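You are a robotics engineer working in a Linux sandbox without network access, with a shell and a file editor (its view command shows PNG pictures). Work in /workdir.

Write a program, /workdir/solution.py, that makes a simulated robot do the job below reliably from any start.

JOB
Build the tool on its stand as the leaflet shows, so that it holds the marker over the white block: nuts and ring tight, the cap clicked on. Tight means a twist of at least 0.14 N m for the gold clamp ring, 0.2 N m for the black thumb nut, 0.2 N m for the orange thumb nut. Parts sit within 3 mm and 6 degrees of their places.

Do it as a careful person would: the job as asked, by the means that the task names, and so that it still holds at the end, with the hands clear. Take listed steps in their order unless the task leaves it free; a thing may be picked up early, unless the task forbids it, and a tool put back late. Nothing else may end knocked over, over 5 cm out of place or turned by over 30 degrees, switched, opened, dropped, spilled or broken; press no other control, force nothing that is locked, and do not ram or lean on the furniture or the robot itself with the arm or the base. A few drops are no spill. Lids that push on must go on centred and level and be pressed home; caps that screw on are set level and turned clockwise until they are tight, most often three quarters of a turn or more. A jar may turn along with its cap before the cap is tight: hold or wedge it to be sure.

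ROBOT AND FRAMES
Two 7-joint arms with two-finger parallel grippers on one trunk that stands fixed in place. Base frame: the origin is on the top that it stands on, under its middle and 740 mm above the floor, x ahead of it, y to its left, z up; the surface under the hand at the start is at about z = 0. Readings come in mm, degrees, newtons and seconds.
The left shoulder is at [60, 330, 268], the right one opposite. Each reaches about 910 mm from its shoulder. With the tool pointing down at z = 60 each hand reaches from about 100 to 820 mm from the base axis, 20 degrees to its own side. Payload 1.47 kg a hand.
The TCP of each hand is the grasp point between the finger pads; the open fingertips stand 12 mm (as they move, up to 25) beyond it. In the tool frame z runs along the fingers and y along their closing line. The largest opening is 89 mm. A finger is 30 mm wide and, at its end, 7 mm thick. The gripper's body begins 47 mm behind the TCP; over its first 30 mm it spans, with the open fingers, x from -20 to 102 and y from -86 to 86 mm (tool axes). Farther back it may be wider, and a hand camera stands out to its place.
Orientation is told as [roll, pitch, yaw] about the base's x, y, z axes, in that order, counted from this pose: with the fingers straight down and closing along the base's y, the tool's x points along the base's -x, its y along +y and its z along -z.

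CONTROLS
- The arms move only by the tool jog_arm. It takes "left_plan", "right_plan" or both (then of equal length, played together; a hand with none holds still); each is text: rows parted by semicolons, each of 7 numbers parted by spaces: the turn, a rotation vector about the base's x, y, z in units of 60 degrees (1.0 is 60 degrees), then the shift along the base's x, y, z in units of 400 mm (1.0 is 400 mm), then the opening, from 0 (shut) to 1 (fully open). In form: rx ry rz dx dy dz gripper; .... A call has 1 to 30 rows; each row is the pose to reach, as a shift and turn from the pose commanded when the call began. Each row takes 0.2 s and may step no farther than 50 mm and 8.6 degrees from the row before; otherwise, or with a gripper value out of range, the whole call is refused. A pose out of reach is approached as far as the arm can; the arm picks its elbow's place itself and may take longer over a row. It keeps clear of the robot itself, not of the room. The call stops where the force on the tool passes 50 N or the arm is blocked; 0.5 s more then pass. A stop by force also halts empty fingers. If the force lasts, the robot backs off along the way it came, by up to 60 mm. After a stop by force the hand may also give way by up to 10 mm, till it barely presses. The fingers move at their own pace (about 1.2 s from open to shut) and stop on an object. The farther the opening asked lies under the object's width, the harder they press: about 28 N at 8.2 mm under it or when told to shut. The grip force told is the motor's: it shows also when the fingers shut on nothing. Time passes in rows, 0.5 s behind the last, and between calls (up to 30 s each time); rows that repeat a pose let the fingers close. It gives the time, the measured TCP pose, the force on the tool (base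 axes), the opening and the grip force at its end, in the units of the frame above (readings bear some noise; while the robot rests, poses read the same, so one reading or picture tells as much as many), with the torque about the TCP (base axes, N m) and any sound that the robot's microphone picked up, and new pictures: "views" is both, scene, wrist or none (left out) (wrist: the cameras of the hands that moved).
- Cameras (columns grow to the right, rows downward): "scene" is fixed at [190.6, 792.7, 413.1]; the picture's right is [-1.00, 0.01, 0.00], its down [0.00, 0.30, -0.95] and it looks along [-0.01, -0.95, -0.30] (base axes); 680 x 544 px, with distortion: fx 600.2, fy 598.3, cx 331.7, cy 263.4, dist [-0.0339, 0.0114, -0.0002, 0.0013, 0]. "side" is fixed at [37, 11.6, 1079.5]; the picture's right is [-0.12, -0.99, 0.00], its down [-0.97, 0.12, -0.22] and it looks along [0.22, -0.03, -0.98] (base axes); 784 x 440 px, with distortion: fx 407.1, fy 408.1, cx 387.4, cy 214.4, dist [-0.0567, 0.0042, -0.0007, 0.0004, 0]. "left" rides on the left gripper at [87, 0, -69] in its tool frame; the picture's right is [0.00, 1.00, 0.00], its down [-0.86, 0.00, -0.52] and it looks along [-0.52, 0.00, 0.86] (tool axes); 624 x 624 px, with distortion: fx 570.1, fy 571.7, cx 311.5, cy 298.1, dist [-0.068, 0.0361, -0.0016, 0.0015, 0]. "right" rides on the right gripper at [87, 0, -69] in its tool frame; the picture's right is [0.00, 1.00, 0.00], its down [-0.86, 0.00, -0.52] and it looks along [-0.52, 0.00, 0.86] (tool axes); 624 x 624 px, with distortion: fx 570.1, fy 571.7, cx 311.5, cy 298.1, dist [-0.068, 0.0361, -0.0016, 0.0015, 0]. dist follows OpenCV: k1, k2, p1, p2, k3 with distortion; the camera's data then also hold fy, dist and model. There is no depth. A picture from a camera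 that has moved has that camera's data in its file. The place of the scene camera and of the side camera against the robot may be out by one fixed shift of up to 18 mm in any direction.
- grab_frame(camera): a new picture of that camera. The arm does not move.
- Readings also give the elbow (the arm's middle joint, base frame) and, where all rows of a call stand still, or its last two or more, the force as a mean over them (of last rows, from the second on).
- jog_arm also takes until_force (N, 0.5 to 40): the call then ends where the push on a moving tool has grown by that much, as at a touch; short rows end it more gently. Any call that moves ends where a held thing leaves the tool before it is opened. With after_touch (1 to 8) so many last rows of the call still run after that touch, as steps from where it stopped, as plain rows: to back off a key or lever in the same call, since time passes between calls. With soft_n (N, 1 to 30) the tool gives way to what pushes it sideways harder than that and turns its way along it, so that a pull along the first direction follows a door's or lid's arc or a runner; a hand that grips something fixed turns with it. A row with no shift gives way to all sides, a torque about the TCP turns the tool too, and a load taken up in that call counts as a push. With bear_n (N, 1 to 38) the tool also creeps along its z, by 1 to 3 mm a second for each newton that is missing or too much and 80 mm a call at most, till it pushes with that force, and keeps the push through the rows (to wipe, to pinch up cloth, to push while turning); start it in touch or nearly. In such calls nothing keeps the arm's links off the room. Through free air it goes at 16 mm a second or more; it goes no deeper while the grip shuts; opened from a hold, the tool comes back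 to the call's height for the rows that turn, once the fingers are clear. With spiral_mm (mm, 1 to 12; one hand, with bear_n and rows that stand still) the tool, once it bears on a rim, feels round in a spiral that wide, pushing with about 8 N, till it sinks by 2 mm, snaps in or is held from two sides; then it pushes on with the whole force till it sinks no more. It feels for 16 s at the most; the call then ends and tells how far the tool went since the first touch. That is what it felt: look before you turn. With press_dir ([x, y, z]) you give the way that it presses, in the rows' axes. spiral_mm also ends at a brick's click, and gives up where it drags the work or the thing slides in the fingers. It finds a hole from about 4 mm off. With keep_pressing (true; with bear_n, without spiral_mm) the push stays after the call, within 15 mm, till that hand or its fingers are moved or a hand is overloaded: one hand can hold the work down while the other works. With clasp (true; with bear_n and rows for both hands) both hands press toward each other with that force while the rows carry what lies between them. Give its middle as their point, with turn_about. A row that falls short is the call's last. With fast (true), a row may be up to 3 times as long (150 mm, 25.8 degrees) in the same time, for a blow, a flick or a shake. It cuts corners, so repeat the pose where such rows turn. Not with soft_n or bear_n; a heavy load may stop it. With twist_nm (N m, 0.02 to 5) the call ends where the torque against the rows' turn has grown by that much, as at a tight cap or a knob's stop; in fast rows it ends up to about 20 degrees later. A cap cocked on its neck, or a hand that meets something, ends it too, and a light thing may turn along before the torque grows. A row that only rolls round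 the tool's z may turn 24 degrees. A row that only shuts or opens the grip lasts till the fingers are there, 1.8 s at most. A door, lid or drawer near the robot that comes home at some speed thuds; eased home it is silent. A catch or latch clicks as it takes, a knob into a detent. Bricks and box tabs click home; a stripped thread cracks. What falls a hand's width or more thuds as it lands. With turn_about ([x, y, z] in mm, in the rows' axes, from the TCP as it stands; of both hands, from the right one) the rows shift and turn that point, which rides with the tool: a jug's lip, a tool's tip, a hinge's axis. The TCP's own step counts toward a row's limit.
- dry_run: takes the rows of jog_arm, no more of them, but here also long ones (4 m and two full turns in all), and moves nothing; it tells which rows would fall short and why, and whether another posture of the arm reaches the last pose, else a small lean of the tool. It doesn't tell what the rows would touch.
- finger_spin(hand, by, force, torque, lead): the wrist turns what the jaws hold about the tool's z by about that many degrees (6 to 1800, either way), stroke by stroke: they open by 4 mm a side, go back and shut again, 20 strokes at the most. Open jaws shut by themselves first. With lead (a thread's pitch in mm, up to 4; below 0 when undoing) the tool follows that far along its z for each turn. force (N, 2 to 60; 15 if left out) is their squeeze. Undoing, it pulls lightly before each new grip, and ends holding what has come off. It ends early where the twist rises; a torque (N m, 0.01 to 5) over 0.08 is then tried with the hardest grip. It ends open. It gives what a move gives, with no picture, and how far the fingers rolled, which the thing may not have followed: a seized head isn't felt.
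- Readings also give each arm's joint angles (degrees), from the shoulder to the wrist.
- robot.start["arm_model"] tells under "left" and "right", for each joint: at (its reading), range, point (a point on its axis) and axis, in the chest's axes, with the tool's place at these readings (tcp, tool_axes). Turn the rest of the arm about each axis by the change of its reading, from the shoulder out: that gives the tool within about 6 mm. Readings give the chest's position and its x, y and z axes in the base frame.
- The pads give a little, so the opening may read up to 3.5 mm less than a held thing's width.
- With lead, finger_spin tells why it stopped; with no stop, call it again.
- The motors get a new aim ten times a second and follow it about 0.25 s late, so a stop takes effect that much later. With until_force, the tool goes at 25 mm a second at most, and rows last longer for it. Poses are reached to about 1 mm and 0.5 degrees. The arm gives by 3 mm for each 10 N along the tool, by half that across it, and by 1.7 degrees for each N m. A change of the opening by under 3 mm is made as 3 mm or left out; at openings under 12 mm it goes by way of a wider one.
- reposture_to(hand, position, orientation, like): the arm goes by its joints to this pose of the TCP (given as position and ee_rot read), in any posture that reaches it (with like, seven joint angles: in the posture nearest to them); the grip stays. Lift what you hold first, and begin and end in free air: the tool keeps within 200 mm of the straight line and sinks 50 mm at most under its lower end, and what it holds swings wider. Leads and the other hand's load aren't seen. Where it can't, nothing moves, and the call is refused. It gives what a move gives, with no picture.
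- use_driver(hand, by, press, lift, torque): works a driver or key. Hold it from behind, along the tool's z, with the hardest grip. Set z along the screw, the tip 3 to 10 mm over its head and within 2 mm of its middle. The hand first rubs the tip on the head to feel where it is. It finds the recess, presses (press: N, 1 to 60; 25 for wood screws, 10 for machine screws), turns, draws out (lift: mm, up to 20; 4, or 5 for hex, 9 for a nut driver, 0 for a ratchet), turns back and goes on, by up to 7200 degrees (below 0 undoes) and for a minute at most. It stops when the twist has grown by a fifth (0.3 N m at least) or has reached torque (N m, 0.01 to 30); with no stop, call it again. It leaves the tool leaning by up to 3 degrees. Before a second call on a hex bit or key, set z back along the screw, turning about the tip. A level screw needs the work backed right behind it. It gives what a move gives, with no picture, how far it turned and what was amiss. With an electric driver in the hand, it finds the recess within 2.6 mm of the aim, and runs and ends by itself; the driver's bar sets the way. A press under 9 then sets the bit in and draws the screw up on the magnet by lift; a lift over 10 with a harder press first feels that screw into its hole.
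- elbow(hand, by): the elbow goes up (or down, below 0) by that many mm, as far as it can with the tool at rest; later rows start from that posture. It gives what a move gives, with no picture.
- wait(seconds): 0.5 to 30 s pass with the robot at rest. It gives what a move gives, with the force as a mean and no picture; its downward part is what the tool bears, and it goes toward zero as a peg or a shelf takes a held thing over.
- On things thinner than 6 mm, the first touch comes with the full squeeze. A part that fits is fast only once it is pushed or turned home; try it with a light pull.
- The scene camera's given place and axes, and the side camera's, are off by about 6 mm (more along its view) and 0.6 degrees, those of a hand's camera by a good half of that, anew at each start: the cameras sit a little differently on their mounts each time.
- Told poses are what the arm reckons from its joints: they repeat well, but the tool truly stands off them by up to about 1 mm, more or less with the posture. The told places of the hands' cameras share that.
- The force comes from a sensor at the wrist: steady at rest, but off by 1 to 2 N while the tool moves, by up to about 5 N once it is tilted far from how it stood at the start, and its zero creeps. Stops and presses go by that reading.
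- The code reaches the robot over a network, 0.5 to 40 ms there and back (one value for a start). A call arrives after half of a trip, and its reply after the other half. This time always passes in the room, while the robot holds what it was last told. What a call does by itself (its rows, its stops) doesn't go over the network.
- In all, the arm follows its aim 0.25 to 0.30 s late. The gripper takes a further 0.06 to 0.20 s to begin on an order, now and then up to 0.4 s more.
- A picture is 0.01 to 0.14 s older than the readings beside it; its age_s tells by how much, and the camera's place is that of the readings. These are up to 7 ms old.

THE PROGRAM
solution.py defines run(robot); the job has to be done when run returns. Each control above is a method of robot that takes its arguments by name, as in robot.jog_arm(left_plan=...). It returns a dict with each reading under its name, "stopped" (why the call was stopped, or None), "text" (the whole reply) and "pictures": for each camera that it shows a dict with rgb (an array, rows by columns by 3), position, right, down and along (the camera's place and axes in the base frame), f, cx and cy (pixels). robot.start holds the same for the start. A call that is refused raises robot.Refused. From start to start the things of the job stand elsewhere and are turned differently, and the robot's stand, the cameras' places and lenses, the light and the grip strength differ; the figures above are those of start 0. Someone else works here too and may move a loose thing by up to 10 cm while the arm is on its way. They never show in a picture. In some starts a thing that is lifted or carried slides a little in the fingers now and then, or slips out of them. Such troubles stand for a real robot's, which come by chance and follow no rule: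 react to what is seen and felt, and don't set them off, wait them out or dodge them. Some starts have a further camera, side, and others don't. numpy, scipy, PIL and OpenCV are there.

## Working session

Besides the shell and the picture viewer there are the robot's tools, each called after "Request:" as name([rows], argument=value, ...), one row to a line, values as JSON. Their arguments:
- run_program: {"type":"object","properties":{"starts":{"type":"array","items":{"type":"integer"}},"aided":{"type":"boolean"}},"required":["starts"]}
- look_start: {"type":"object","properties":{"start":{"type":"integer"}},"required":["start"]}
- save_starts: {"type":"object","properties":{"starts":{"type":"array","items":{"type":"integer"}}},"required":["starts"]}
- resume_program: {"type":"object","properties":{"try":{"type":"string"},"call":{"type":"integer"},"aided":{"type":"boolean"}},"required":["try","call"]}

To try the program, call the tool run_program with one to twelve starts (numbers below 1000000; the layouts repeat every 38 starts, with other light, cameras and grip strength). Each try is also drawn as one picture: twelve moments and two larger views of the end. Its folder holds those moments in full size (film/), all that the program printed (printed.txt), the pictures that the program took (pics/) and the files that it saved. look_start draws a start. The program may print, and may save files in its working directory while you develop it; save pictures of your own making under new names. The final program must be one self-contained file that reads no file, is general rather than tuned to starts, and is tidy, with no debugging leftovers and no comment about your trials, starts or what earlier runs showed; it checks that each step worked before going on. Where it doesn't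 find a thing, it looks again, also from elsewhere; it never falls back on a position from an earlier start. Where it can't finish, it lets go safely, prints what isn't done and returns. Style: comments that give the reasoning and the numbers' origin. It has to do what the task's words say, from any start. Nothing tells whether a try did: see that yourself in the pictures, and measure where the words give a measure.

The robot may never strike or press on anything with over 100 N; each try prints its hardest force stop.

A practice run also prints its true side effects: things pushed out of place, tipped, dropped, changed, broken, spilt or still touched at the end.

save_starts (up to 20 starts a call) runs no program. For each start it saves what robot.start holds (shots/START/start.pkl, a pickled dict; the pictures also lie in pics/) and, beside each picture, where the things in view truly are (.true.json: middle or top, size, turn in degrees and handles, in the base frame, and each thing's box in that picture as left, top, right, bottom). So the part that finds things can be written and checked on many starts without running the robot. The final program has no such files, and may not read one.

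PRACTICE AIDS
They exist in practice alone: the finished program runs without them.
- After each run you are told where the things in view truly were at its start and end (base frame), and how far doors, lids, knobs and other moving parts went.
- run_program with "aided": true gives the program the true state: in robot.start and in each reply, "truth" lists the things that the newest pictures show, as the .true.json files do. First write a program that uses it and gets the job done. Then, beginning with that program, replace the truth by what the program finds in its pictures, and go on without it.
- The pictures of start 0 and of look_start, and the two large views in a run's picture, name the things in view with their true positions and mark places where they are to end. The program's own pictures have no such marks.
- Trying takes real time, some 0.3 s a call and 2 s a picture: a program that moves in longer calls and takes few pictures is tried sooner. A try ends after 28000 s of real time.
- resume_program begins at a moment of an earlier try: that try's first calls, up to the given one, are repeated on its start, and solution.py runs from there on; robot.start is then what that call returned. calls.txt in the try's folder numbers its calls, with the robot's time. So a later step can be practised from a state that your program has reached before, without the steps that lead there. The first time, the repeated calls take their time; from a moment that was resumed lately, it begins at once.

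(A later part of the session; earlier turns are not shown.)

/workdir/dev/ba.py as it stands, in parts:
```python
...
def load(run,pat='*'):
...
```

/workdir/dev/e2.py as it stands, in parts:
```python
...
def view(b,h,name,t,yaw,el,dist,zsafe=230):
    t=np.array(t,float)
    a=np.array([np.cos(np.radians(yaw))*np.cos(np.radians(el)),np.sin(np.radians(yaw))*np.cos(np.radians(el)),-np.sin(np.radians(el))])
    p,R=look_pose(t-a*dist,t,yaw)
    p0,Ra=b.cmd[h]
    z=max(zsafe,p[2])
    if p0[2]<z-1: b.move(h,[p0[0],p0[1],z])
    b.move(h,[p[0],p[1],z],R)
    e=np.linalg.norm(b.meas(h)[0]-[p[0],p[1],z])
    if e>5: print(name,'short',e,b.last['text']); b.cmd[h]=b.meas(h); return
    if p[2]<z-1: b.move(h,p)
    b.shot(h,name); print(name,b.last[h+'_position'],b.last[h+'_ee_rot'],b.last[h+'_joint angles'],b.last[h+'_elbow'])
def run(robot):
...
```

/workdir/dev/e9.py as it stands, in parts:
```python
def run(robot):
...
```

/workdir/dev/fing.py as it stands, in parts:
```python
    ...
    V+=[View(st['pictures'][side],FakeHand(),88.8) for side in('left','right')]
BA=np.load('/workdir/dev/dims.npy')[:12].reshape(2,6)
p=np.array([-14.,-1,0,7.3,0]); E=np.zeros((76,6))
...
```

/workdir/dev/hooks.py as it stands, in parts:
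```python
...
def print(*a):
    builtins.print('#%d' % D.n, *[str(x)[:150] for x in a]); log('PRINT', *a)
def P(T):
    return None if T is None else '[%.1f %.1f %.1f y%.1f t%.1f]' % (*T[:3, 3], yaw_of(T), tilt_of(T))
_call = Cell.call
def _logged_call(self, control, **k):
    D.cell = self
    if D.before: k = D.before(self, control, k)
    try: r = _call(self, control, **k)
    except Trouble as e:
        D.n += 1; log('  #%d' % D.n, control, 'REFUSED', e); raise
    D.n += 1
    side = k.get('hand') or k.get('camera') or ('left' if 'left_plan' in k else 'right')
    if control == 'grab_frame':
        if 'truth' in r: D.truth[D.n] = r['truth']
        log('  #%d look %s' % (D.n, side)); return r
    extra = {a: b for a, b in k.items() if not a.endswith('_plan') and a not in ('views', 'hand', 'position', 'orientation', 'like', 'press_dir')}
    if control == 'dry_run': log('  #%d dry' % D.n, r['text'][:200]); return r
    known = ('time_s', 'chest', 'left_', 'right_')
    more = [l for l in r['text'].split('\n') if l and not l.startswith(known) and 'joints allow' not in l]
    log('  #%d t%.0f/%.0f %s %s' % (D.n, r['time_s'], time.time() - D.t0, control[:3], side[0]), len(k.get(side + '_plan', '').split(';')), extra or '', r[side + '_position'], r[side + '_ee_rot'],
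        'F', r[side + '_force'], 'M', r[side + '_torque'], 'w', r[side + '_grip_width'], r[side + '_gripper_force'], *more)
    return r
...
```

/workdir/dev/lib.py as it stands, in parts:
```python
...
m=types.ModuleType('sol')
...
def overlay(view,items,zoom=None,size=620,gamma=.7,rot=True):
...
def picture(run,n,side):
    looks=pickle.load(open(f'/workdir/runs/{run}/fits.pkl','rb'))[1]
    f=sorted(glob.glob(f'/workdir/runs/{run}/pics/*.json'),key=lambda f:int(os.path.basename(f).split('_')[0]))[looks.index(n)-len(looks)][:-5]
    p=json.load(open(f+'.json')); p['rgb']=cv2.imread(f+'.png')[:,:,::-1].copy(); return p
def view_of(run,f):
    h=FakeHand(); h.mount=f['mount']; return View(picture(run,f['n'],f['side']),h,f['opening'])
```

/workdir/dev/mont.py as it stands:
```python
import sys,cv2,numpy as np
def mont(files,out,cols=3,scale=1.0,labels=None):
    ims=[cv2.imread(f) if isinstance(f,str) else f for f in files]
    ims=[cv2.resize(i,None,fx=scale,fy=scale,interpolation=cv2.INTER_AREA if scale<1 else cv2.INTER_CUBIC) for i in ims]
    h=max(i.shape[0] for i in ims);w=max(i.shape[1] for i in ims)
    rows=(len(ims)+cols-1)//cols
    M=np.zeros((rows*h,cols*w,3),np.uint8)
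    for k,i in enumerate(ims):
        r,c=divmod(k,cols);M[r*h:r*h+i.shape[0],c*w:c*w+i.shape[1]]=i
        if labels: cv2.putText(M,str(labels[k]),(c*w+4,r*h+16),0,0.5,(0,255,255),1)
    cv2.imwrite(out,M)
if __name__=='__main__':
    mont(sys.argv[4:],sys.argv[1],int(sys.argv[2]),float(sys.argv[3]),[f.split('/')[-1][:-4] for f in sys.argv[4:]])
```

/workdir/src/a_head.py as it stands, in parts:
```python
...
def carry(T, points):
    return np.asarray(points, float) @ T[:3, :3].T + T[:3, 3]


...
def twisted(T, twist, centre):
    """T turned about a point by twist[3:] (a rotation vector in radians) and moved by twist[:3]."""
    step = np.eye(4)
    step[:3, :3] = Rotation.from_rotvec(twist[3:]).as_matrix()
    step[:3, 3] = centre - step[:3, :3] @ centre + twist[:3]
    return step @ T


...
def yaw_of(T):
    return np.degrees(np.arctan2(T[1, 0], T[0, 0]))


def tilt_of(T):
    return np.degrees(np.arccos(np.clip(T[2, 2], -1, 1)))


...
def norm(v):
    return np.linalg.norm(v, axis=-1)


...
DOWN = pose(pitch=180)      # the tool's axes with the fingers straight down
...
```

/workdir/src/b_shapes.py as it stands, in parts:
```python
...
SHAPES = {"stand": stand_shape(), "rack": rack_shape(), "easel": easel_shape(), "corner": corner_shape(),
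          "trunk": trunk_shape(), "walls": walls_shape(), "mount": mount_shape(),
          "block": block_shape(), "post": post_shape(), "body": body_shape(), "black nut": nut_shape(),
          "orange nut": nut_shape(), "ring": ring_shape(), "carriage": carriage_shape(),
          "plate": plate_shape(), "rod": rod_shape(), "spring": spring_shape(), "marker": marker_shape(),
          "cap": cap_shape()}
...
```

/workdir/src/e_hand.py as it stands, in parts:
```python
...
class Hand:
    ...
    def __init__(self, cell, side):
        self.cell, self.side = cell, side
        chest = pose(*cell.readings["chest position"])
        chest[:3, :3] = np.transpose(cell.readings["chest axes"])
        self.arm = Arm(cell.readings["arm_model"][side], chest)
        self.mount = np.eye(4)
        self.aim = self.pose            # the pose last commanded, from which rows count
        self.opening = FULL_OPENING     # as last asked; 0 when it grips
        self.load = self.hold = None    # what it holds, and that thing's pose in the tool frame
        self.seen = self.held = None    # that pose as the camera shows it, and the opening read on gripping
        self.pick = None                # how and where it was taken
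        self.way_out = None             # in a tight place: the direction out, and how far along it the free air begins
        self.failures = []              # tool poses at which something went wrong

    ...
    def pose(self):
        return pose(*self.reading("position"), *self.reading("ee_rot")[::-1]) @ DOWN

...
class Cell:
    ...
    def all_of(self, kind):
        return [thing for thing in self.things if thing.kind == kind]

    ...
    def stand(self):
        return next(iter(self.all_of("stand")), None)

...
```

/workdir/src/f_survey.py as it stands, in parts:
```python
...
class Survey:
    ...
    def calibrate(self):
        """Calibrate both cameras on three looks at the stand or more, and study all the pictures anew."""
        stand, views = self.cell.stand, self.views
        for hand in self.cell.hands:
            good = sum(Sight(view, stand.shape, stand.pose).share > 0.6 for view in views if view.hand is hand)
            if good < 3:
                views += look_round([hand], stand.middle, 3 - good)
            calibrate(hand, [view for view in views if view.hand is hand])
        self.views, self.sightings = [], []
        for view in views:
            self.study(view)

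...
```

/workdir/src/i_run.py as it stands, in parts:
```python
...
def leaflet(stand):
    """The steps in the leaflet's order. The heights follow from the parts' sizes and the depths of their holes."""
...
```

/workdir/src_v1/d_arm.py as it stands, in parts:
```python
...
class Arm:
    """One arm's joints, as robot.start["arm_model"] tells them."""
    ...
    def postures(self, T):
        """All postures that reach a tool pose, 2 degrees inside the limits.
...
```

```bash
cd /workdir; cat > dev/fake.py <<'EOF'
"""a kinematic stand-in for the robot, for planning checks"""
import sys,io; sys.path.insert(0,'/workdir/dev')
from lib import *
class Refused(Exception): pass
class Fake:
    Refused=Refused
    def __init__(s,i):
        s.start=pickle.load(open(f'/workdir/shots/{i%38}/start.pkl','rb')); s.r=dict(s.start)
        s.arm={h:Arm(s.start['arm_model'][h],pose(*s.start['chest position'])) for h in('left','right')}; s.n=0
    def setq(s,h,q,T):
        s.r=dict(s.r); s.r[h+'_joint angles']=list(q); s.r[h+'_position']=list(T[:3,3]); s.r[h+'_ee_rot']=list(Rotation.from_matrix((T@DOWN)[:3,:3]).as_euler('xyz',degrees=True)); s.r['stopped']=None; s.n+=1
        return s.r
    def reposture_to(s,hand,position,orientation,like): return s.setq(hand,like,pose(*position,*orientation[::-1])@DOWN)
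    def jog_arm(s,**k):
        h='left' if 'left_plan' in k else 'right'; row=np.array(k[h+'_plan'].split(';')[-1].split(),float)
        T=pose(*s.r[h+'_position'],*s.r[h+'_ee_rot'][::-1])@DOWN; T=twisted(T,np.r_[row[3:6]*400,np.radians(row[:3]*60)],T[:3,3])
        Q=s.arm[h].postures(T); q=Q[norm(Q-s.r[h+'_joint angles']).argmin()]; s.setq(h,q,T); s.r[h+'_grip_width']=row[6]*88.8; return s.r
    def dry_run(s,**k): return {'stopped':None}
    def grab_frame(s,camera): return {'pictures':s.start['pictures']}
def load_state(run,name):
    st=pickle.load(open(f'/workdir/runs/{run}/state_{name}.pkl','rb')); r=Fake(int(run.split('start')[1]))
    class Loader(pickle.Unpickler):
        def persistent_load(self,p): return m.__dict__[p[1]] if p[0]=='c' else SHAPES[p[1]] if p[0]=='s' else r
    cell,saved=Loader(io.BytesIO(st['blob'])).load(); r.r.update(cell.readings)
    for h in cell.hands: r.arm[h.side]=h.arm
    steps=leaflet(cell.stand)
    for s,d in zip(steps,saved): s.__dict__.update(d)
    return cell,steps
def P(T): return None if T is None else '[%.1f %.1f %.1f y%.1f t%.1f]' % (*T[:3, 3], yaw_of(T), tilt_of(T))
np.set_printoptions(precision=2,suppress=True,linewidth=200)
EOF
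sed -i "s/looks=pickle.load(open(f'\/workdir\/runs\/{run}\/fits.pkl','rb'))\[1\]/looks=pickle.load(open(f'\/workdir\/runs\/{run}\/fits.pkl','rb'))[1]/" dev/lib.py
cd dev; python -c "
from fake import *
for k in range(0,14):
    cell,steps=load_state('025_start10',k); b=cell.all_of('body')[0]
    print(k,P(cell.stand.pose),P(b.pose),carry(b.pose,(78.4,0,0)),P(inverse(cell.stand.pose)@b.pose))
"; cd ..; sed -n '/STEP 6/,/STEP 9/p' runs/025_start10/log.txt | grep -v "twist_nm\|jog r [0-9]*  " | cut -c1-150 | tail -75
```

```text
0 [289.1 -264.2 -0.0 y-90.0 t0.0] [268.1 101.6 0.0 y-0.8 t0.0] [346.47 100.47   0.  ] [-365.9 -21.0 -0.0 y89.1 t0.0]
1 [288.5 -264.4 -0.0 y-90.0 t0.0] [268.1 101.6 0.0 y-0.8 t0.0] [346.47 100.47   0.  ] [-366.1 -20.3 -0.0 y89.1 t0.0]
2 [288.5 -263.9 -0.0 y-90.0 t0.0] [268.1 101.6 0.0 y-0.8 t0.0] [346.47 100.47   0.  ] [-365.5 -20.4 -0.1 y89.1 t0.0]
3 [289.8 -264.9 -0.0 y-89.9 t0.0] [268.1 101.6 0.0 y-0.8 t0.0] [346.47 100.47   0.  ] [-366.6 -21.2 -0.1 y89.1 t0.0]
4 [288.2 -264.9 -0.0 y-90.1 t0.0] [268.1 101.6 0.0 y-0.8 t0.0] [346.47 100.47   0.  ] [-366.5 -20.5 -0.1 y89.2 t0.0]
5 [288.5 -264.3 -0.0 y-90.0 t0.0] [288.5 -234.0 87.0 y-90.0 t0.0] [ 288.52 -312.36   86.98] [-30.4 0.0 87.0 y-0.0 t0.0]
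6 [287.9 -264.3 -0.0 y-90.2 t0.0] [288.0 -233.9 87.0 y-90.2 t0.0] [ 287.73 -312.33   86.98] [-30.4 0.0 87.0 y0.0 t0.0]
7 [289.0 -264.2 -0.0 y-89.9 t0.0] [289.1 -233.8 87.0 y-90.4 t0.1] [ 288.45 -312.19   87.05] [-30.4 0.1 87.0 y-0.6 t0.0]
8 [288.1 -264.5 -0.0 y-89.9 t0.0] [288.2 -234.0 87.0 y-90.6 t0.1] [ 287.36 -312.36   87.01] [-30.5 0.2 87.0 y-0.7 t0.0]
9 [288.2 -264.2 -0.0 y-90.1 t0.0] [288.0 -233.7 87.0 y-90.7 t0.0] [ 286.98 -312.05   86.96] [-30.5 -0.3 87.0 y-0.6 t0.0]
10 [288.4 -264.5 -0.0 y-90.2 t0.0] [287.7 -234.0 87.0 y-90.3 t0.1] [ 287.39 -312.4    86.98] [-30.5 -0.7 87.0 y-0.0 t0.1]
11 [288.5 -263.9 -0.0 y-90.1 t0.0] [288.2 -233.7 87.0 y-90.7 t0.1] [ 287.32 -312.05   86.98] [-30.3 -0.3 87.0 y-0.5 t0.1]
12 [288.6 -263.6 -0.0 y-90.3 t0.0] [288.5 -233.5 87.0 y-90.6 t0.0] [ 287.71 -311.86   86.98] [-30.1 -0.2 87.0 y-0.3 t0.0]
13 [288.4 -264.6 -0.0 y-90.1 t0.0] [287.5 -234.7 87.0 y-90.1 t0.0] [ 287.37 -313.14   86.98] [-29.8 -0.9 87.0 y-0.1 t0.1]
  #269 t509/544 jog r 9 {'until_force': 6} [289.8, -205.1, 139.0] [0.0, -0.1, -65.0] F [2.5, -1.8, -0.8] M [-0.09, -0.05, -0.01] w 25.9 28.0 stopped i
  #270 t510/545 jog r 4 {'bear_n': 5} [289.7, -205.1, 138.8] [0.2, 0.1, -110.2] F [0.0, -3.4, 4.3] M [-0.09, 0.05, 0.01] w 25.9 27.8
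 > tighten black nut
  #275 t520/552 rep r 1  [288.9, -205.0, 178.8] [0.1, 0.2, 90.0] F [-0.1, 0.2, -0.6] M [-0.04, -0.03, -0.01] w 33.9 0.1
  #276 look right
    fit measure_work stand sup 0.66 d [ 0.05  0.63 -0.  ] [-0.   -0.    0.07]
  #278 t524/556 jog r 7 {'until_force': 8} [288.6, -204.0, 138.7] [0.2, 0.1, 115.0] F [-0.1, 0.0, -0.6] M [0.0, -0.01, -0.01] w 33.9 0.0
 > check black nut
  #419 look right
    fit measure_work stand sup 0.78 d [-0.06 -0.08 -0.  ] [-0.    0.    0.01]
    fit sits black nut sup 0.82 d [ 0.16 -0.21  0.35] [-0.82  0.23  0.08]
 > true_up body body
  #422 t781/867 rep r 1  [288.9, -291.5, 241.2] [-0.1, -0.1, 89.8] F [-0.4, 0.9, -0.8] M [-0.13, -0.06, 0.0] w 33.6 0.1
  #423 look right
    fit measure_work stand sup 0.75 d [ 0.11  0.19 -0.  ] [-0.   -0.   -0.09]
    fit measure_work body sup 0.82 d [-0.38  0.1  -0.  ] [-0.03  0.04 -0.63]
  #425 t784/870 jog r 7 {'until_force': 8} [287.4, -291.5, 181.2] [-0.1, 0.1, 89.3] F [-0.3, 1.0, -0.4] M [-0.16, -0.04, 0.0] w 33.6 0.1
  #430 t791/876 rep r 1  [288.7, -291.0, 241.0] [0.0, 0.1, 89.9] F [-0.2, 1.2, -0.6] M [-0.18, -0.03, 0.0] w 32.3 0.1
  #431 look right
    fit measure_work stand sup 0.87 d [-0.02  0.19 -0.  ] [-0.    0.01  0.15]
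    fit measure_work body sup 0.78 d [ 0.19 -0.02 -0.  ] [-0.01 -0.   -0.06]
  #433 t794/879 jog r 7 {'until_force': 8} [288.2, -291.1, 180.8] [0.1, 0.2, 89.4] F [-0.3, 0.9, -0.4] M [-0.14, -0.06, 0.0] w 32.3 0.1
  #438 t801/885 rep r 1  [289.3, -290.8, 241.2] [-0.1, -0.3, 89.9] F [0.0, 0.7, -0.6] M [-0.11, -0.01, 0.0] w 32.3 0.1
  #439 look right
    fit measure_work stand sup 0.84 d [0.32 0.01 0.  ] [0.   0.02 0.14]
    fit measure_work body sup 0.83 d [ 0.1  -0.08 -0.  ] [-0.01 -0.01  0.14]
  #441 t804/888 jog r 7 {'until_force': 8} [288.3, -291.2, 181.3] [0.2, 0.2, 89.4] F [-0.4, 0.8, -0.4] M [-0.13, -0.06, 0.0] w 32.3 0.2
  #446 t811/895 rep r 1  [289.3, -290.7, 241.1] [0.1, 0.1, 90.1] F [-0.2, 0.6, -0.9] M [-0.1, -0.04, 0.0] w 32.3 0.0
  #447 look right
    fit measure_work stand sup 0.85 d [ 0.07 -0.28 -0.  ] [-0.    0.02  0.02]
    fit measure_work body sup 0.80 d [ 0.18  0.06 -0.  ] [-0.   -0.02  0.  ]
  #449 t814/898 jog r 7 {'until_force': 8} [289.0, -291.2, 181.2] [0.1, 0.1, 89.6] F [0.0, 0.9, -0.3] M [-0.13, -0.01, 0.0] w 32.3 0.1
STEP 7 rod at call 453
  PLAN rod cost 0.5 (0.8s) right pick 0.0 pitch 0 graze False open 22 thing [424.6 -450.8 4.0 y-90.5 t0.0] spot None
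  #455 t824/906 rep r 1  [422.2, -457.1, 213.2] [0.2, 0.0, 74.7] F [0.0, 0.7, -0.6] M [-0.11, 0.0, 0.0] w 22.4 0.0
  #456 look right
    fit relocate rack sup 1.00 d [ 0.6  -0.22 -0.  ] [0.   0.   0.03]
  #458 t828/909 jog r 8 {'until_force': 8} [423.5, -457.8, 98.8] [0.2, 0.0, 74.7] F [-0.3, 0.8, -0.6] M [-0.12, -0.05, 0.01] w 22.4 0.0
 > install rod
  #461 t834/913 rep r 1  [212.7, -318.6, 245.9] [0.2, 0.0, 74.7] F [0.1, 0.8, -1.0] M [-0.12, 0.0, 0.0] w 5.8 27.4
  #463 look right
    fit measure_work stand sup 0.87 d [-0.34  0.16 -0.  ] [ 0.    0.01 -0.12]
    fit measure_work body sup 0.85 d [ 0.54  0.02 -0.  ] [ 0.01  0.04 -0.16]
 > lower rod
  #465 t840/920 jog r 18 {'until_force': 6} [273.8, -318.3, 185.6] [0.2, 0.0, 74.7] F [-0.1, 1.0, 0.2] M [-0.12, -0.03, 0.01] w 5.8 27.0 stopped in ro
 > press_home rod
  #469 t850/926 rep r 1  [274.8, -312.3, 270.1] [0.1, 0.1, -30.6] F [-0.3, 0.6, -0.6] M [-0.1, -0.05, 0.0] w 0.0 23.0
  #470 look right
    fit measure_work stand sup 0.73 d [-0.59 -0.45 -0.  ] [ 0.   -0.01  0.11]
    fit measure_work body sup 0.84 d [-0.4   0.08 -0.  ] [ 0.02 -0.02 -0.04]
  #471 t853/929 jog r 10 {'until_force': 5} [273.6, -312.0, 221.9] [0.0, 0.1, -30.6] F [0.0, 0.7, -0.8] M [-0.11, 0.0, 0.0] w 0.0 22.7
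  #472 t857/931 jog r 18 {'until_force': 4} [274.0, -312.3, 210.1] [0.1, 0.1, -30.7] F [-0.1, 0.8, 0.1] M [-0.12, -0.02, -0.01] w 0.0 21.9 stopped in 
  #473 t859/933 jog r 8 {'bear_n': 8} [275.2, -311.9, 209.7] [0.3, -0.3, -30.6] F [-0.3, 0.8, 8.1] M [-0.13, -0.03, -0.01] w 0.0 22.0
STEP 8 rod at call 474
  PLAN rod cost 0.8 (0.5s) right pick 0.0 pitch 0 graze False open 22 thing [425.5 -411.0 4.0 y-90.5 t0.0] spot None
  #476 t868/938 rep r 1  [423.9, -418.1, 213.9] [0.1, 0.1, 74.8] F [-0.3, 0.9, -0.4] M [-0.14, -0.04, 0.0] w 22.1 0.1
  #477 look right
    fit relocate rack sup 0.99 d [-0.81  0.14 -0.  ] [-0.    0.    0.33]
  #479 t871/940 jog r 8 {'until_force': 8} [422.0, -417.3, 98.8] [0.1, 0.1, 74.8] F [-0.1, 0.7, -0.6] M [-0.11, -0.02, 0.0] w 22.1 0.0
 > install rod
  #482 t876/944 rep r 1  [347.7, -361.2, 246.1] [0.2, 0.0, 119.1] F [0.3, 0.6, -1.2] M [-0.1, 0.03, 0.0] w 5.8 27.3
  #484 look right
    fit measure_work stand sup 0.77 d [0.22 0.6  0.  ] [ 0.   -0.01 -0.22]
    fit measure_work body sup 0.80 d [-0.29  0.08 -0.  ] [0.   0.   0.25]
 > lower rod
  #486 t883/951 jog r 18 {'until_force': 6} [305.5, -317.7, 186.0] [0.2, 0.1, 119.1] F [-0.3, 1.0, 0.0] M [-0.17, 0.01, 0.01] w 5.8 27.0 stopped in ro
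 > press_home rod
  #490 t890/955 rep r 1  [301.6, -312.4, 270.1] [0.1, -0.1, -150.6] F [-0.3, 1.2, -0.8] M [-0.18, -0.06, -0.01] w 0.0 21.9
  #491 look right
    fit measure_work stand sup 0.72 d [-0.1  -0.26 -0.  ] [ 0.   -0.01 -0.03]
    fit measure_work body sup 0.84 d [-0.25 -0.14 -0.  ] [ 0.03 -0.01 -0.06]
  #492 t893/958 jog r 10 {'until_force': 5} [300.9, -312.8, 222.1] [0.1, -0.1, -150.7] F [-0.3, 0.8, -0.6] M [-0.14, -0.05, 0.0] w 0.0 22.5
  #493 t896/960 jog r 18 {'until_force': 4} [301.9, -312.0, 210.0] [0.1, -0.1, -150.7] F [-0.1, 0.9, 0.0] M [-0.14, -0.03, 0.0] w 0.0 22.3 stopped in 
  #494 t899/962 jog r 8 {'bear_n': 8} [302.5, -312.3, 209.7] [0.3, 0.3, -150.7] F [-1.3, 0.9, 8.1] M [-0.19, -0.03, 0.0] w 0.0 22.9
STEP 9 carriage at call 495
```

```bash
cd /workdir; python -c "
import json
d=json.load(open('shots/10/pics/000_side.true.json')); print(d.keys())
for t in d['things'][:3]: print(t)
print({k:v for k,v in d.items() if k!='things'})"; sed -n '/> true_up body/,/STEP 7/p' runs/025_start10/log.txt | cut -c1-170 | head -24
```

```text
dict_keys(['time_s', 'things'])
{'name': 'block mount', 'centre': [149.0, -474.0, 17.0], 'size': [56.0, 56.0, 34.0], 'yaw': 52.0, 'tilt': 0, 'foot_top_z': [0.0, 34.0]}
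{'name': 'white sample block', 'centre': [337.0, -728.0, 21.0], 'size': [90.0, 54.0, 43.0], 'yaw': -67.0, 'tilt': 0, 'foot_top_z': [0.0, 43.0], 'box': [422, 96, 444, 126]}
{'name': 'profile post', 'centre': [258.0, -51.0, 38.0], 'size': [25.0, 25.0, 75.0], 'yaw': -83.0, 'tilt': 0, 'foot_top_z': [0.0, 75.0], 'box': [301, 279, 322, 310]}
{'time_s': 0.0}
 > true_up body body
  #420 t779/866 jog r 2  [288.7, -204.8, 198.8] [-0.2, 0.0, 87.9] F [-0.5, 0.9, -0.7] M [-0.14, -0.09, -0.01] w 33.6 0.0
  #421 t780/867 jog r 2  [288.5, -205.4, 239.0] [-0.3, 0.0, 87.9] F [-0.2, 0.8, -0.6] M [-0.13, -0.04, 0.0] w 33.6 0.1
  #422 t781/867 rep r 1  [288.9, -291.5, 241.2] [-0.1, -0.1, 89.8] F [-0.4, 0.9, -0.8] M [-0.13, -0.06, 0.0] w 33.6 0.1
  #423 look right
    fit measure_work stand sup 0.75 d [ 0.11  0.19 -0.  ] [-0.   -0.   -0.09]
    fit measure_work body sup 0.82 d [-0.38  0.1  -0.  ] [-0.03  0.04 -0.63]
  #424 t782/869 jog r 2  [287.5, -291.2, 205.6] [-0.1, 0.2, 89.3] F [-0.3, 0.9, -0.7] M [-0.14, -0.05, 0.0] w 33.6 0.2
  #425 t784/870 jog r 7 {'until_force': 8} [287.4, -291.5, 181.2] [-0.1, 0.1, 89.3] F [-0.3, 1.0, -0.4] M [-0.16, -0.04, 0.0] w 33.6 0.1
  #426 t786/871 jog r 2  [288.2, -291.3, 181.3] [-0.3, 0.1, 89.3] F [2.3, 0.5, -0.4] M [-0.11, -0.11, 0.0] w 24.0 28.0
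  #427 t787/873 jog r 5  [289.0, -291.4, 181.4] [0.1, 0.1, 89.4] F [-8.2, -2.3, 3.2] M [-0.05, -0.12, 0.07] w 24.0 28.4
  #428 t789/875 jog r 2  [289.0, -291.4, 181.3] [0.0, 0.1, 89.4] F [-0.3, 0.6, -0.3] M [-0.09, -0.05, 0.0] w 32.3 0.1
  #429 t790/876 jog r 4  [291.6, -291.2, 241.0] [0.0, 0.1, 89.4] F [-0.1, 0.7, -0.7] M [-0.11, -0.02, 0.0] w 32.3 0.1
  #430 t791/876 rep r 1  [288.7, -291.0, 241.0] [0.0, 0.1, 89.9] F [-0.2, 1.2, -0.6] M [-0.18, -0.03, 0.0] w 32.3 0.1
  #431 look right
    fit measure_work stand sup 0.87 d [-0.02  0.19 -0.  ] [-0.    0.01  0.15]
    fit measure_work body sup 0.78 d [ 0.19 -0.02 -0.  ] [-0.01 -0.   -0.06]
  #432 t792/878 jog r 2  [287.9, -290.9, 206.1] [0.1, 0.2, 89.4] F [-0.3, 0.4, -0.8] M [-0.06, -0.05, 0.0] w 32.3 0.1
  #433 t794/879 jog r 7 {'until_force': 8} [288.2, -291.1, 180.8] [0.1, 0.2, 89.4] F [-0.3, 0.9, -0.4] M [-0.14, -0.06, 0.0] w 32.3 0.1
  #434 t796/880 jog r 2  [288.7, -291.0, 180.9] [0.0, 0.1, 89.4] F [2.3, 0.7, -0.5] M [-0.15, -0.09, -0.03] w 24.0 28.0
  #435 t797/882 jog r 5  [289.7, -291.1, 180.9] [0.3, 0.1, 89.6] F [-7.3, 1.5, 2.3] M [-0.15, -0.06, 0.11] w 24.0 27.9
  #436 t799/884 jog r 2  [289.5, -291.1, 180.9] [0.2, 0.2, 89.6] F [-0.1, 0.8, -1.1] M [-0.12, -0.02, -0.01] w 32.3 0.1
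  #437 t800/884 jog r 4  [292.1, -290.8, 241.0] [0.2, 0.2, 89.1] F [-0.3, 1.2, -0.3] M [-0.18, -0.06, -0.01] w 32.3 0.0
  #438 t801/885 rep r 1  [289.3, -290.8, 241.2] [-0.1, -0.3, 89.9] F [0.0, 0.7, -0.6] M [-0.11, -0.01, 0.0] w 32.3 0.1
```

```bash
cd /workdir; sed -n '/STEP 12/,/#632/p' runs/025_start10/log.txt | grep -v genexpr| cut -c1-175; sed -n '/STEP 5/,/#215/p' runs/025_start10/log.txt | grep -A30 "> lower" | cut -c1-170 | head -40
```

```text
STEP 12 plate at call 578
  PLAN plate cost 2.5 (0.1s) right pick 2.2 pitch 0 graze False open 64 thing [584.6 -558.9 0.0 y74.0 t0.0] spot None
  #579 t1109/1208 jog r 2  [304.0, -317.4, 298.5] [0.0, 0.0, 119.3] F [-0.7, 0.7, -1.0] M [-0.1, -0.1, 0.0] w 64.0 0.1
  #580 t1112/1210 rep r 1  [584.8, -558.9, 181.0] [0.1, -0.1, 74.2] F [-0.5, 0.8, -1.0] M [-0.12, -0.08, 0.01] w 64.0 0.0
  #581 t1114/1211 jog r 2  [584.6, -558.7, 141.4] [0.1, -0.1, 74.1] F [-0.5, 0.6, -0.9] M [-0.09, -0.08, 0.01] w 64.0 0.0
  #582 look right
    fit relocate plate sup 0.99 d [ 0.96  0.31 -0.  ] [-0.    0.    0.07]
  #583 t1115/1213 jog r 4  [585.8, -558.8, 37.8] [0.1, -0.1, 74.2] F [-0.5, 0.6, -0.9] M [-0.09, -0.08, 0.0] w 64.0 0.1
  #584 look right
    fit relocate plate sup 0.99 d [ 0.35  0.05 -0.  ] [ 0.   -0.    0.03]
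  #585 t1116/1214 jog r 2  [585.8, -559.0, 38.3] [0.1, -0.1, 74.2] F [-0.6, 0.5, -0.9] M [-0.09, -0.1, 0.0] w 64.0 0.1
  #586 t1117/1215 jog r 3 {'until_force': 8} [585.9, -558.9, 26.1] [0.1, -0.1, 74.2] F [-0.8, 0.4, -0.7] M [-0.06, -0.12, 0.0] w 64.0 0.0
  #587 t1119/1217 jog r 2  [585.9, -558.9, 26.3] [0.1, -0.1, 74.2] F [-0.7, 0.3, -0.5] M [-0.06, -0.11, 0.01] w 48.0 27.8
  #588 look right
    fit take plate sup 0.60 d [-0.48 -1.51 -0.  ] [-0.    0.    0.18]
    fit take plate sup 0.79 d [0.17 0.02 0.04] [0.01 0.64 0.04]
  #589 t1121/1219 jog r 6  [586.0, -558.3, 141.7] [0.1, -0.1, 74.2] F [-0.5, 0.4, -1.4] M [-0.06, -0.09, 0.01] w 48.0 27.2
 > install plate
  #590 t1122/1221 jog r 3  [586.7, -558.3, 182.3] [0.0, -0.1, 74.2] F [-0.7, 0.4, -1.3] M [-0.07, -0.11, 0.0] w 48.0 27.8
  #591 t1125/1224 rep r 1  [456.2, -387.7, 280.1] [0.3, -0.1, 171.7] F [-0.5, 0.4, -1.0] M [-0.06, -0.09, 0.0] w 48.0 27.5
  #592 t1127/1228 rep r 1  [287.6, -302.9, 261.0] [0.3, -0.1, -90.5] F [-0.5, 0.4, -1.2] M [-0.06, -0.08, 0.0] w 48.0 27.9
  #593 look right
    fit measure_hold plate sup 0.78 d [-0.04 -0.08  0.03] [ 0.04 -0.02  0.11]
    fit measure_work stand sup 0.67 d [-0.38 -0.48 -0.  ] [ 0.   -0.01  0.21]
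    fit measure_work body sup 0.65 d [-0.41 -0.03 -0.  ] [-0.    0.03  0.34]
 > lower plate
  #594 t1128/1230 jog r 2  [287.9, -303.6, 231.8] [0.0, 0.2, -90.1] F [-0.4, 0.6, -1.1] M [-0.1, -0.06, 0.01] w 48.0 27.9
  #595 t1132/1236 jog r 24 {'until_force': 6} [288.9, -303.4, 212.5] [0.0, 0.2, -90.1] F [-0.6, 0.7, -0.2] M [-0.1, -0.07, 0.0] w 48.0 27.4 stopped in row 17 (right hand): the
  #596 look right
    fit measure_hold plate sup 0.77 d [-0.03 -0.02  0.03] [ 0.05 -0.02  0.06]
  #597 t1150/1279 jog r 2 {'bear_n': 10, 'spiral_mm': 4} [289.5, -303.8, 212.3] [-0.7, -0.5, -88.7] F [-0.2, 2.6, 6.2] M [-0.07, 0.04, 0.0] w 48.0 27.3 the right tool went sin
  #598 t1151/1283 jog r 12 {'until_force': 6} [289.1, -304.0, 212.6] [-0.5, -0.1, -90.2] F [-0.4, 0.8, 0.0] M [-0.1, -0.05, 0.0] w 48.0 28.2 stopped in row 3 (right hand): the
  #599 look right
    fit measure_hold plate sup 0.76 d [-0.04 -0.02  0.03] [ 0.04 -0.02  0.07]
  #600 t1154/1293 jog r 2 {'bear_n': 10, 'spiral_mm': 5} [289.1, -303.9, 202.6] [0.0, 0.3, -90.2] F [-0.7, 0.3, -0.4] M [-0.05, -0.05, 0.01] w 48.0 27.7 the right tool went si
  #601 t1155/1296 jog r 4 {'until_force': 6} [289.2, -303.6, 202.8] [0.2, -0.4, -90.2] F [-1.1, 0.7, -0.2] M [-0.1, -0.1, 0.01] w 48.0 27.4 stopped in row 3 (right hand): the 
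  #602 t1156/1298 jog r 2  [289.2, -303.7, 202.7] [0.2, -0.4, -90.2] F [-0.8, 0.7, -0.9] M [-0.11, -0.13, 0.0] w 55.7 0.0
  #603 t1158/1299 jog r 5  [289.0, -304.1, 281.3] [0.2, -0.4, -90.2] F [-0.4, 0.5, -1.0] M [-0.08, -0.06, 0.0] w 55.7 0.0
 > check plate
  #604 look right
    fit measure_work stand sup 0.70 d [ 0.18 -0.48 -0.  ] [0.   0.   0.01]
    fit measure_work body sup 0.77 d [-0.24 -0.28 -0.  ] [-0.    0.02 -0.07]
    fit sits plate sup 0.97 d [ 0.59 -0.06 -0.53] [ 2.72  0.22 -0.37]
STEP 13 orange nut at call 604
  PLAN orange nut cost 4.5 (0.6s) right pick 3.8 pitch 0 graze False open 42 thing [94.9 -119.4 -0.0 y-8.0 t0.0] spot None
  #605 t1160/1302 jog r 2  [288.9, -304.1, 281.0] [0.2, -0.4, -90.2] F [-0.3, 0.3, -1.1] M [-0.05, -0.05, 0.01] w 41.6 0.2
  #606 t1164/1306 rep r 1  [95.0, -119.1, 145.6] [0.2, 0.2, -173.1] F [-0.7, 0.6, -1.1] M [-0.1, -0.12, 0.01] w 41.6 0.2
  #607 look right
    fit relocate orange nut sup 0.97 d [-0.44 -0.25  0.  ] [-0.   0.   3.9]
  #608 t1166/1308 jog r 4  [94.2, -120.2, 44.1] [0.3, 0.1, -173.0] F [-0.8, 0.3, -1.1] M [-0.05, -0.13, 0.01] w 41.6 0.1
  #609 look right
    fit relocate orange nut sup 0.71 d [-0.39 -0.06  0.  ] [-0.    0.    9.92]
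  #610 t1166/1310 jog r 2  [94.3, -120.0, 44.3] [0.2, 0.1, -173.0] F [-0.7, 0.3, -1.1] M [-0.06, -0.11, 0.01] w 41.6 0.1
  #611 t1168/1311 jog r 4 {'until_force': 8} [94.3, -120.1, 31.1] [0.2, 0.1, -173.0] F [-0.5, 0.4, -1.1] M [-0.06, -0.08, 0.01] w 41.6 0.0
  #612 t1170/1313 jog r 2  [94.3, -120.1, 31.1] [0.2, 0.1, -173.0] F [-0.6, 0.4, -1.1] M [-0.09, -0.08, 0.01] w 25.6 28.0
  #613 look right
    fit take orange nut sup 0.27 d [ 0.14  0.03 -0.  ] [0. 0. 0.]
    fit take orange nut sup 0.28 d [0.14 0.01 0.01] [ 0.01 -0.09 -0.  ]
  #614 t1171/1315 jog r 6  [94.7, -120.2, 146.1] [0.2, 0.1, -173.1] F [-0.5, 0.3, -1.1] M [-0.05, -0.09, 0.01] w 25.6 27.8
 > install orange nut
  #615 t1174/1318 rep r 1  [287.7, -292.8, 265.6] [0.3, 0.2, 164.9] F [-0.5, 0.7, -1.2] M [-0.11, -0.09, 0.01] w 25.6 27.4
  #616 look right
    fit measure_work stand sup 0.64 d [ 0.04  0.57 -0.  ] [ 0.    0.   -0.16]
    fit measure_work body sup 0.85 d [ 0.38  0.32 -0.  ] [-0.   -0.03 -0.43]
 > lower orange nut
  #617 t1177/1324 jog r 13  [287.3, -291.0, 235.4] [0.2, 0.1, -105.7] F [-0.9, 0.4, -0.8] M [-0.06, -0.14, 0.0] w 25.6 28.4
  #618 t1179/1327 jog r 9 {'until_force': 6} [288.6, -292.1, 225.0] [0.3, 0.0, -106.0] F [1.3, -3.4, -1.1] M [-0.17, -0.09, -0.11] w 25.6 27.6 stopped in row 9 (right hand): t
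  #619 t1183/1335 jog r 15 {'bear_n': 5} [288.5, -292.0, 223.9] [-0.5, 0.3, 74.2] F [-0.3, -1.5, 4.9] M [-0.05, 0.0, 0.03] w 25.3 27.8
  #620 t1184/1337 jog r 5  [288.4, -292.0, 223.9] [-0.5, 0.3, 74.2] F [6.2, -0.1, -7.6] M [-0.05, -0.19, 0.04] w 25.3 27.8
  #621 t1186/1339 jog r 2  [288.4, -292.0, 223.9] [-0.6, 0.3, 74.2] F [4.1, -0.7, -3.4] M [-0.03, -0.14, 0.03] w 25.3 28.1
  #622 t1187/1341 jog r 2  [288.4, -292.0, 223.8] [-0.5, 0.3, 74.2] F [-0.6, 0.3, -1.0] M [-0.06, -0.09, 0.01] w 34.6 0.1
  #623 t1188/1342 jog r 4  [287.1, -291.0, 286.1] [-0.3, 0.1, 74.2] F [-0.6, 0.2, -1.1] M [-0.04, -0.1, 0.0] w 34.6 0.0
 > tighten orange nut
  #624 t1194/1345 rep r 1  [287.6, -291.2, 265.6] [0.0, 0.1, -60.6] F [-0.8, 0.2, -1.1] M [-0.04, -0.13, 0.01] w 34.6 0.0
  #625 look right
    fit measure_work stand sup 0.63 d [ 0.22 -0.49 -0.  ] [0.   0.01 0.2 ]
    fit measure_work body sup 0.82 d [-0.02  0.2  -0.  ] [-0.01  0.01 -0.09]
  #626 t1196/1348 jog r 8  [288.1, -291.4, 249.6] [0.1, 0.0, -5.5] F [-0.7, 0.3, -1.3] M [-0.05, -0.11, 0.01] w 34.6 0.0
  #627 t1198/1349 jog r 7 {'until_force': 8} [287.9, -291.7, 224.5] [0.1, 0.0, -5.6] F [-0.4, 0.6, -1.1] M [-0.1, -0.06, 0.01] w 34.6 0.0
  #628 t1200/1351 jog r 3  [287.9, -292.0, 224.8] [0.0, 0.0, -5.6] F [-0.7, -1.7, -0.8] M [-0.16, -0.08, 0.0] w 25.9 27.5
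  #629 t1202/1355 jog r 8 {'twist_nm': 0.1} [289.1, -292.0, 224.5] [0.0, 0.3, 173.9] F [2.1, -2.7, -1.1] M [-0.05, -0.15, 0.04] w 25.9 28.0
  #630 jog_arm REFUSED jog_arm was refused: row 9 steps farther than a row can; nothing moved
PRINT jog_arm was refused: row 9 steps farther than a row can; nothing moved
 > recover
  #631 t1204/1357 jog r 2  [289.2, -292.0, 224.5] [0.0, 0.3, 173.8] F [-0.9, 0.5, -1.1] M [-0.09, -0.15, 0.01] w 33.9 0.0
  #632 t1205/1357 jog r 3  [287.7, -291.9, 265.4] [0.0, 0.3, 174.3] F [-0.7, 0.7, -1.2] M [-0.12, -0.12, 0.0] w 33.9 0.0
 > lower black nut
  #189 t350/379 jog r 15  [288.6, -149.8, 149.3] [0.1, 0.0, -130.1] F [0.0, 0.2, 0.0] M [-0.02, -0.01, -0.01] w 25.3 27.4
  #190 t352/381 jog r 9 {'until_force': 6} [289.9, -150.0, 139.5] [0.2, 0.1, -130.2] F [3.0, -2.0, 0.3] M [-0.08, -0.08, 0.0] w 25.3 28.0 stopped in row 7 (right hand): t
  #191 t355/386 jog r 15 {'bear_n': 5} [289.5, -150.2, 138.7] [-0.7, -0.1, 50.1] F [0.4, -3.1, 5.1] M [-0.09, -0.01, 0.01] w 25.3 27.2
  #192 t357/388 jog r 5  [289.5, -150.2, 138.7] [-0.7, -0.2, 50.1] F [7.4, 2.3, -9.9] M [0.0, -0.14, 0.01] w 25.3 28.0
  #193 t358/389 jog r 2  [289.5, -150.2, 138.7] [-0.7, -0.2, 50.1] F [4.1, -0.4, -2.4] M [-0.03, -0.04, 0.01] w 25.3 27.6
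  #194 t359/390 jog r 2  [289.6, -150.3, 138.6] [-0.6, -0.1, 50.2] F [-0.1, 0.3, -0.2] M [-0.03, -0.01, -0.01] w 34.6 0.0
  #195 t361/391 jog r 4  [288.4, -150.0, 200.7] [-0.6, -0.2, 50.2] F [-0.1, 0.6, -0.2] M [-0.08, -0.02, -0.01] w 34.6 0.1
 > tighten black nut
  #196 t363/393 rep r 1  [288.3, -149.7, 178.7] [-0.1, 0.1, 119.9] F [0.4, 0.3, -0.1] M [-0.05, 0.05, -0.01] w 34.6 0.0
  #197 look right
    fit measure_work stand sup 0.50 d [ 0.25 -0.06 -0.  ] [-0.   -0.   -0.08]
  #198 t367/396 jog r 15  [289.4, -149.7, 164.0] [-0.1, 0.1, -130.1] F [0.1, 0.5, -0.3] M [-0.07, 0.01, 0.0] w 34.6 0.1
  #199 t369/397 jog r 7 {'until_force': 8} [288.8, -150.1, 138.0] [-0.1, 0.0, -130.2] F [-0.1, 0.5, 0.1] M [-0.07, -0.03, 0.0] w 34.6 0.0
  #200 t371/398 jog r 3  [289.8, -150.3, 138.5] [0.0, 0.1, -130.2] F [1.9, -1.9, 0.1] M [-0.06, -0.08, 0.01] w 25.3 28.3
  #201 t373/401 jog r 8 {'twist_nm': 0.1} [289.7, -150.1, 138.0] [-0.2, 0.0, 49.8] F [3.0, -1.3, -0.1] M [-0.04, -0.08, 0.02] w 25.3 28.1
  #202 t377/404 jog r 11  [289.7, -150.4, 137.8] [0.0, 0.0, -130.0] F [1.8, -1.9, -0.2] M [-0.05, -0.04, 0.01] w 25.3 27.8
  #203 t379/406 jog r 8 {'twist_nm': 0.1} [290.0, -149.9, 137.3] [-0.1, 0.1, 50.1] F [4.3, -0.7, -0.4] M [-0.03, -0.06, 0.02] w 25.3 26.9
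  #204 t383/409 jog r 11  [289.8, -150.2, 137.5] [0.1, 0.2, -130.0] F [2.1, -1.5, -0.1] M [-0.09, -0.02, 0.0] w 25.3 28.7
  #205 t385/412 jog r 8 {'twist_nm': 0.1} [289.7, -150.1, 137.1] [-0.2, 0.1, 50.0] F [4.1, -2.2, -0.1] M [-0.1, -0.03, 0.01] w 25.3 27.7
  #206 t390/416 jog r 11  [289.7, -150.3, 137.3] [0.1, 0.1, -129.9] F [2.1, -1.8, -0.3] M [-0.1, -0.07, -0.01] w 25.3 27.6
  #207 t392/419 jog r 8 {'twist_nm': 0.1} [289.8, -150.1, 136.8] [-0.1, 0.0, 49.9] F [3.3, -1.7, -0.1] M [-0.06, -0.04, 0.02] w 25.3 27.9
  #208 t396/421 jog r 11  [289.7, -150.4, 136.7] [0.0, 0.1, -130.2] F [2.5, -2.2, -0.3] M [-0.11, -0.01, -0.01] w 25.3 27.4
  #209 t398/424 jog r 8 {'twist_nm': 0.1} [290.0, -150.0, 136.1] [-0.1, 0.0, 49.8] F [3.3, -2.3, -0.1] M [-0.04, -0.02, 0.02] w 25.3 27.9
  #210 t403/427 jog r 11  [289.9, -150.2, 136.6] [0.0, 0.0, -130.0] F [2.6, -1.8, -0.1] M [-0.16, -0.04, -0.01] w 25.3 28.1
  #211 t405/430 jog r 8 {'twist_nm': 0.1} [289.9, -150.1, 136.1] [-0.1, -0.1, 49.9] F [3.0, -2.0, -0.3] M [0.0, -0.08, 0.0] w 25.3 28.2
  #212 t408/432 jog r 11  [289.9, -150.3, 135.9] [0.0, -0.1, -130.0] F [1.9, -1.4, -0.1] M [-0.08, -0.02, -0.01] w 25.3 28.0
  #213 t411/435 jog r 8 {'twist_nm': 0.1} [289.8, -149.8, 135.5] [-0.3, 0.2, 50.0] F [4.0, -2.5, -0.2] M [-0.05, -0.01, 0.03] w 25.3 27.5
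  #214 t415/439 jog r 11  [289.5, -150.2, 135.7] [0.2, 0.1, -129.9] F [2.1, -1.8, -0.3] M [-0.04, 0.0, -0.01] w 25.3 28.1
  #215 t418/443 jog r 8 {'twist_nm': 0.1} [289.7, -149.9, 135.2] [-0.2, -0.1, 49.6] F [3.1, -1.7, -0.1] M [-0.01, -0.06, 0.02] w 25.3 27.8
```

```bash
cd /workdir; cat > /tmp/v.py <<'EOF'
import sys; sys.path.insert(0,'/workdir/dev')
from lib import *
from mont import mont
run='025_start10'; fits,looks,cams=pickle.load(open(f'/workdir/runs/{run}/fits.pkl','rb')); ims=[];lab=[]
for n in (584,588):
    f=[f for f in fits if f['n']==n][0]; v=view_of(run,f)
    for key in (['T'] if n==584 else ['T0','T']):
        ims.append(overlay(v,[(f['kind'],f[key])],30,540)); lab.append(f'{n} {key}')
mont(ims,'/workdir/view/a.png',3,1,lab)
EOF
python /tmp/v.py; grep -h "fit take" runs/025_start10/log.txt | awk 'NR%2==1'; grep -h "fit take" runs/020_start10/log.txt runs/018_start10/log.txt runs/017_start10/log.txt | head -30
```

```text
    fit take mount sup 0.48 d [ 1.06 -1.42  0.  ] [0.   0.   0.09]
    fit take mount sup 0.38 d [ 0.1   0.52 -0.  ] [-0.  -0.   0.2]
    fit take block sup 0.59 d [ 0.54 -0.2   0.  ] [-0.    0.   -0.55]
    fit take post sup 0.88 d [-0.06 -0.15  0.  ] [0.   0.   0.14]
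    fit take post sup 0.85 d [ 0.2   0.19 -0.  ] [-0.   -0.    0.03]
    fit take body sup 0.50 d [0.48 0.03 0.  ] [ 0.   -0.   -0.14]
    fit take black nut sup 0.76 d [-0.13 -0.03 -0.  ] [-0.    0.    0.01]
    fit take black nut sup 0.73 d [ 1.84  1.33 -0.  ] [-0.  0.  0.]
    fit take black nut sup 0.30 d [ 0.01  0.08 -0.  ] [ 0.  0. -0.]
    fit take carriage sup 0.77 d [ 0.5  -1.75 -0.  ] [-0.   -0.    0.39]
    fit take carriage sup 0.79 d [-0.17  0.52 -0.  ] [ 0.   -0.    0.19]
    fit take plate sup 0.60 d [-0.48 -1.51 -0.  ] [-0.    0.    0.18]
    fit take orange nut sup 0.27 d [ 0.14  0.03 -0.  ] [0. 0. 0.]
    fit take marker sup 0.74 d [0.52 0.28 0.  ] [ 0.46 -0.89 -0.  ]
    fit take marker sup 0.76 d [ 0.08  0.   -0.01] [ 0.01 -0.26 -0.  ]
    fit take ring sup 0.83 d [0.11 0.31 0.  ] [-0.    0.   -0.01]
    fit take ring sup 0.83 d [ 0.04  0.01 -0.02] [-0.07  0.15  0.01]
    fit take cap sup 0.53 d [ 0.27 -0.36  0.  ] [ 0.41 -0.05  0.  ]
    fit take cap sup 0.54 d [-0.01  0.04 -0.01] [-0.08 -0.03  0.  ]
    fit take carriage sup 0.84 d [ 0.03 -0.04  0.  ] [0.  0.  0.1]
    fit take carriage sup 0.84 d [ 0.05 -0.02 -0.19] [ 0.06 -0.13 -0.  ]
    fit take plate sup 0.99 d [0.   0.11 0.  ] [ 0.   -0.    0.16]
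    fit take plate sup 0.99 d [-0.01  0.   -0.01] [-0.02 -0.18 -0.03]
    fit take orange nut sup 0.79 d [-0.25 -0.52  0.  ] [ 0.    0.   -0.01]
    fit take orange nut sup 0.80 d [ 0.03  0.01 -0.01] [-0.07 -0.17  0.  ]
    fit take marker sup 0.74 d [ 0.24 -0.05  0.  ] [ 0.69 -1.04  0.  ]
    fit take marker sup 0.74 d [ 0.02 -0.   -0.01] [ 0.   -0.07 -0.  ]
    fit take mount sup 0.64 d [-0.64  0.44  0.  ] [0.   0.   0.58]
    fit take mount sup 0.64 d [-0.02 -0.02 -0.08] [-0.06 -0.21 -0.22]
    fit take mount sup 0.63 d [ 0.43 -0.17 -0.  ] [ 0.    0.   -0.48]
    fit take mount sup 0.73 d [-0.02  0.    0.02] [-0.08  0.58 -0.02]
    fit take block sup 0.43 d [ 0.19  0.07 -0.  ] [ 0.    0.   -0.21]
    fit take block sup 0.46 d [-0.   -0.01  0.04] [ 0.02 -0.18 -0.  ]
    fit take post sup 0.67 d [0.05 0.85 0.  ] [-0.   -0.    0.37]
    fit take post sup 0.73 d [-0.42 -0.01 -0.09] [ 0.05 -0.59  0.05]
    fit take post sup 0.81 d [-0.06  0.65  0.  ] [ 0.   -0.    0.24]
    fit take post sup 0.81 d [-0.29 -0.02 -0.07] [ 0.04 -0.44  0.07]
    fit take body sup 0.70 d [ 0.59  0.07 -0.  ] [-0.   -0.   -0.37]
    fit take body sup 0.75 d [0.32 0.02 0.02] [-0.01 -0.6  -0.1 ]
    fit take black nut sup 0.71 d [ 0.94 -0.14  0.  ] [-0. -0.  0.]
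    fit take black nut sup 0.72 d [-0.    0.02 -0.01] [ 0.01 -0.29  0.  ]
    fit take black nut sup 0.43 d [-2.28  1.18  0.  ] [0. 0. 0.]
    fit take black nut sup 0.81 d [-0.13 -0.   -0.01] [-0.01 -2.06  0.03]
```

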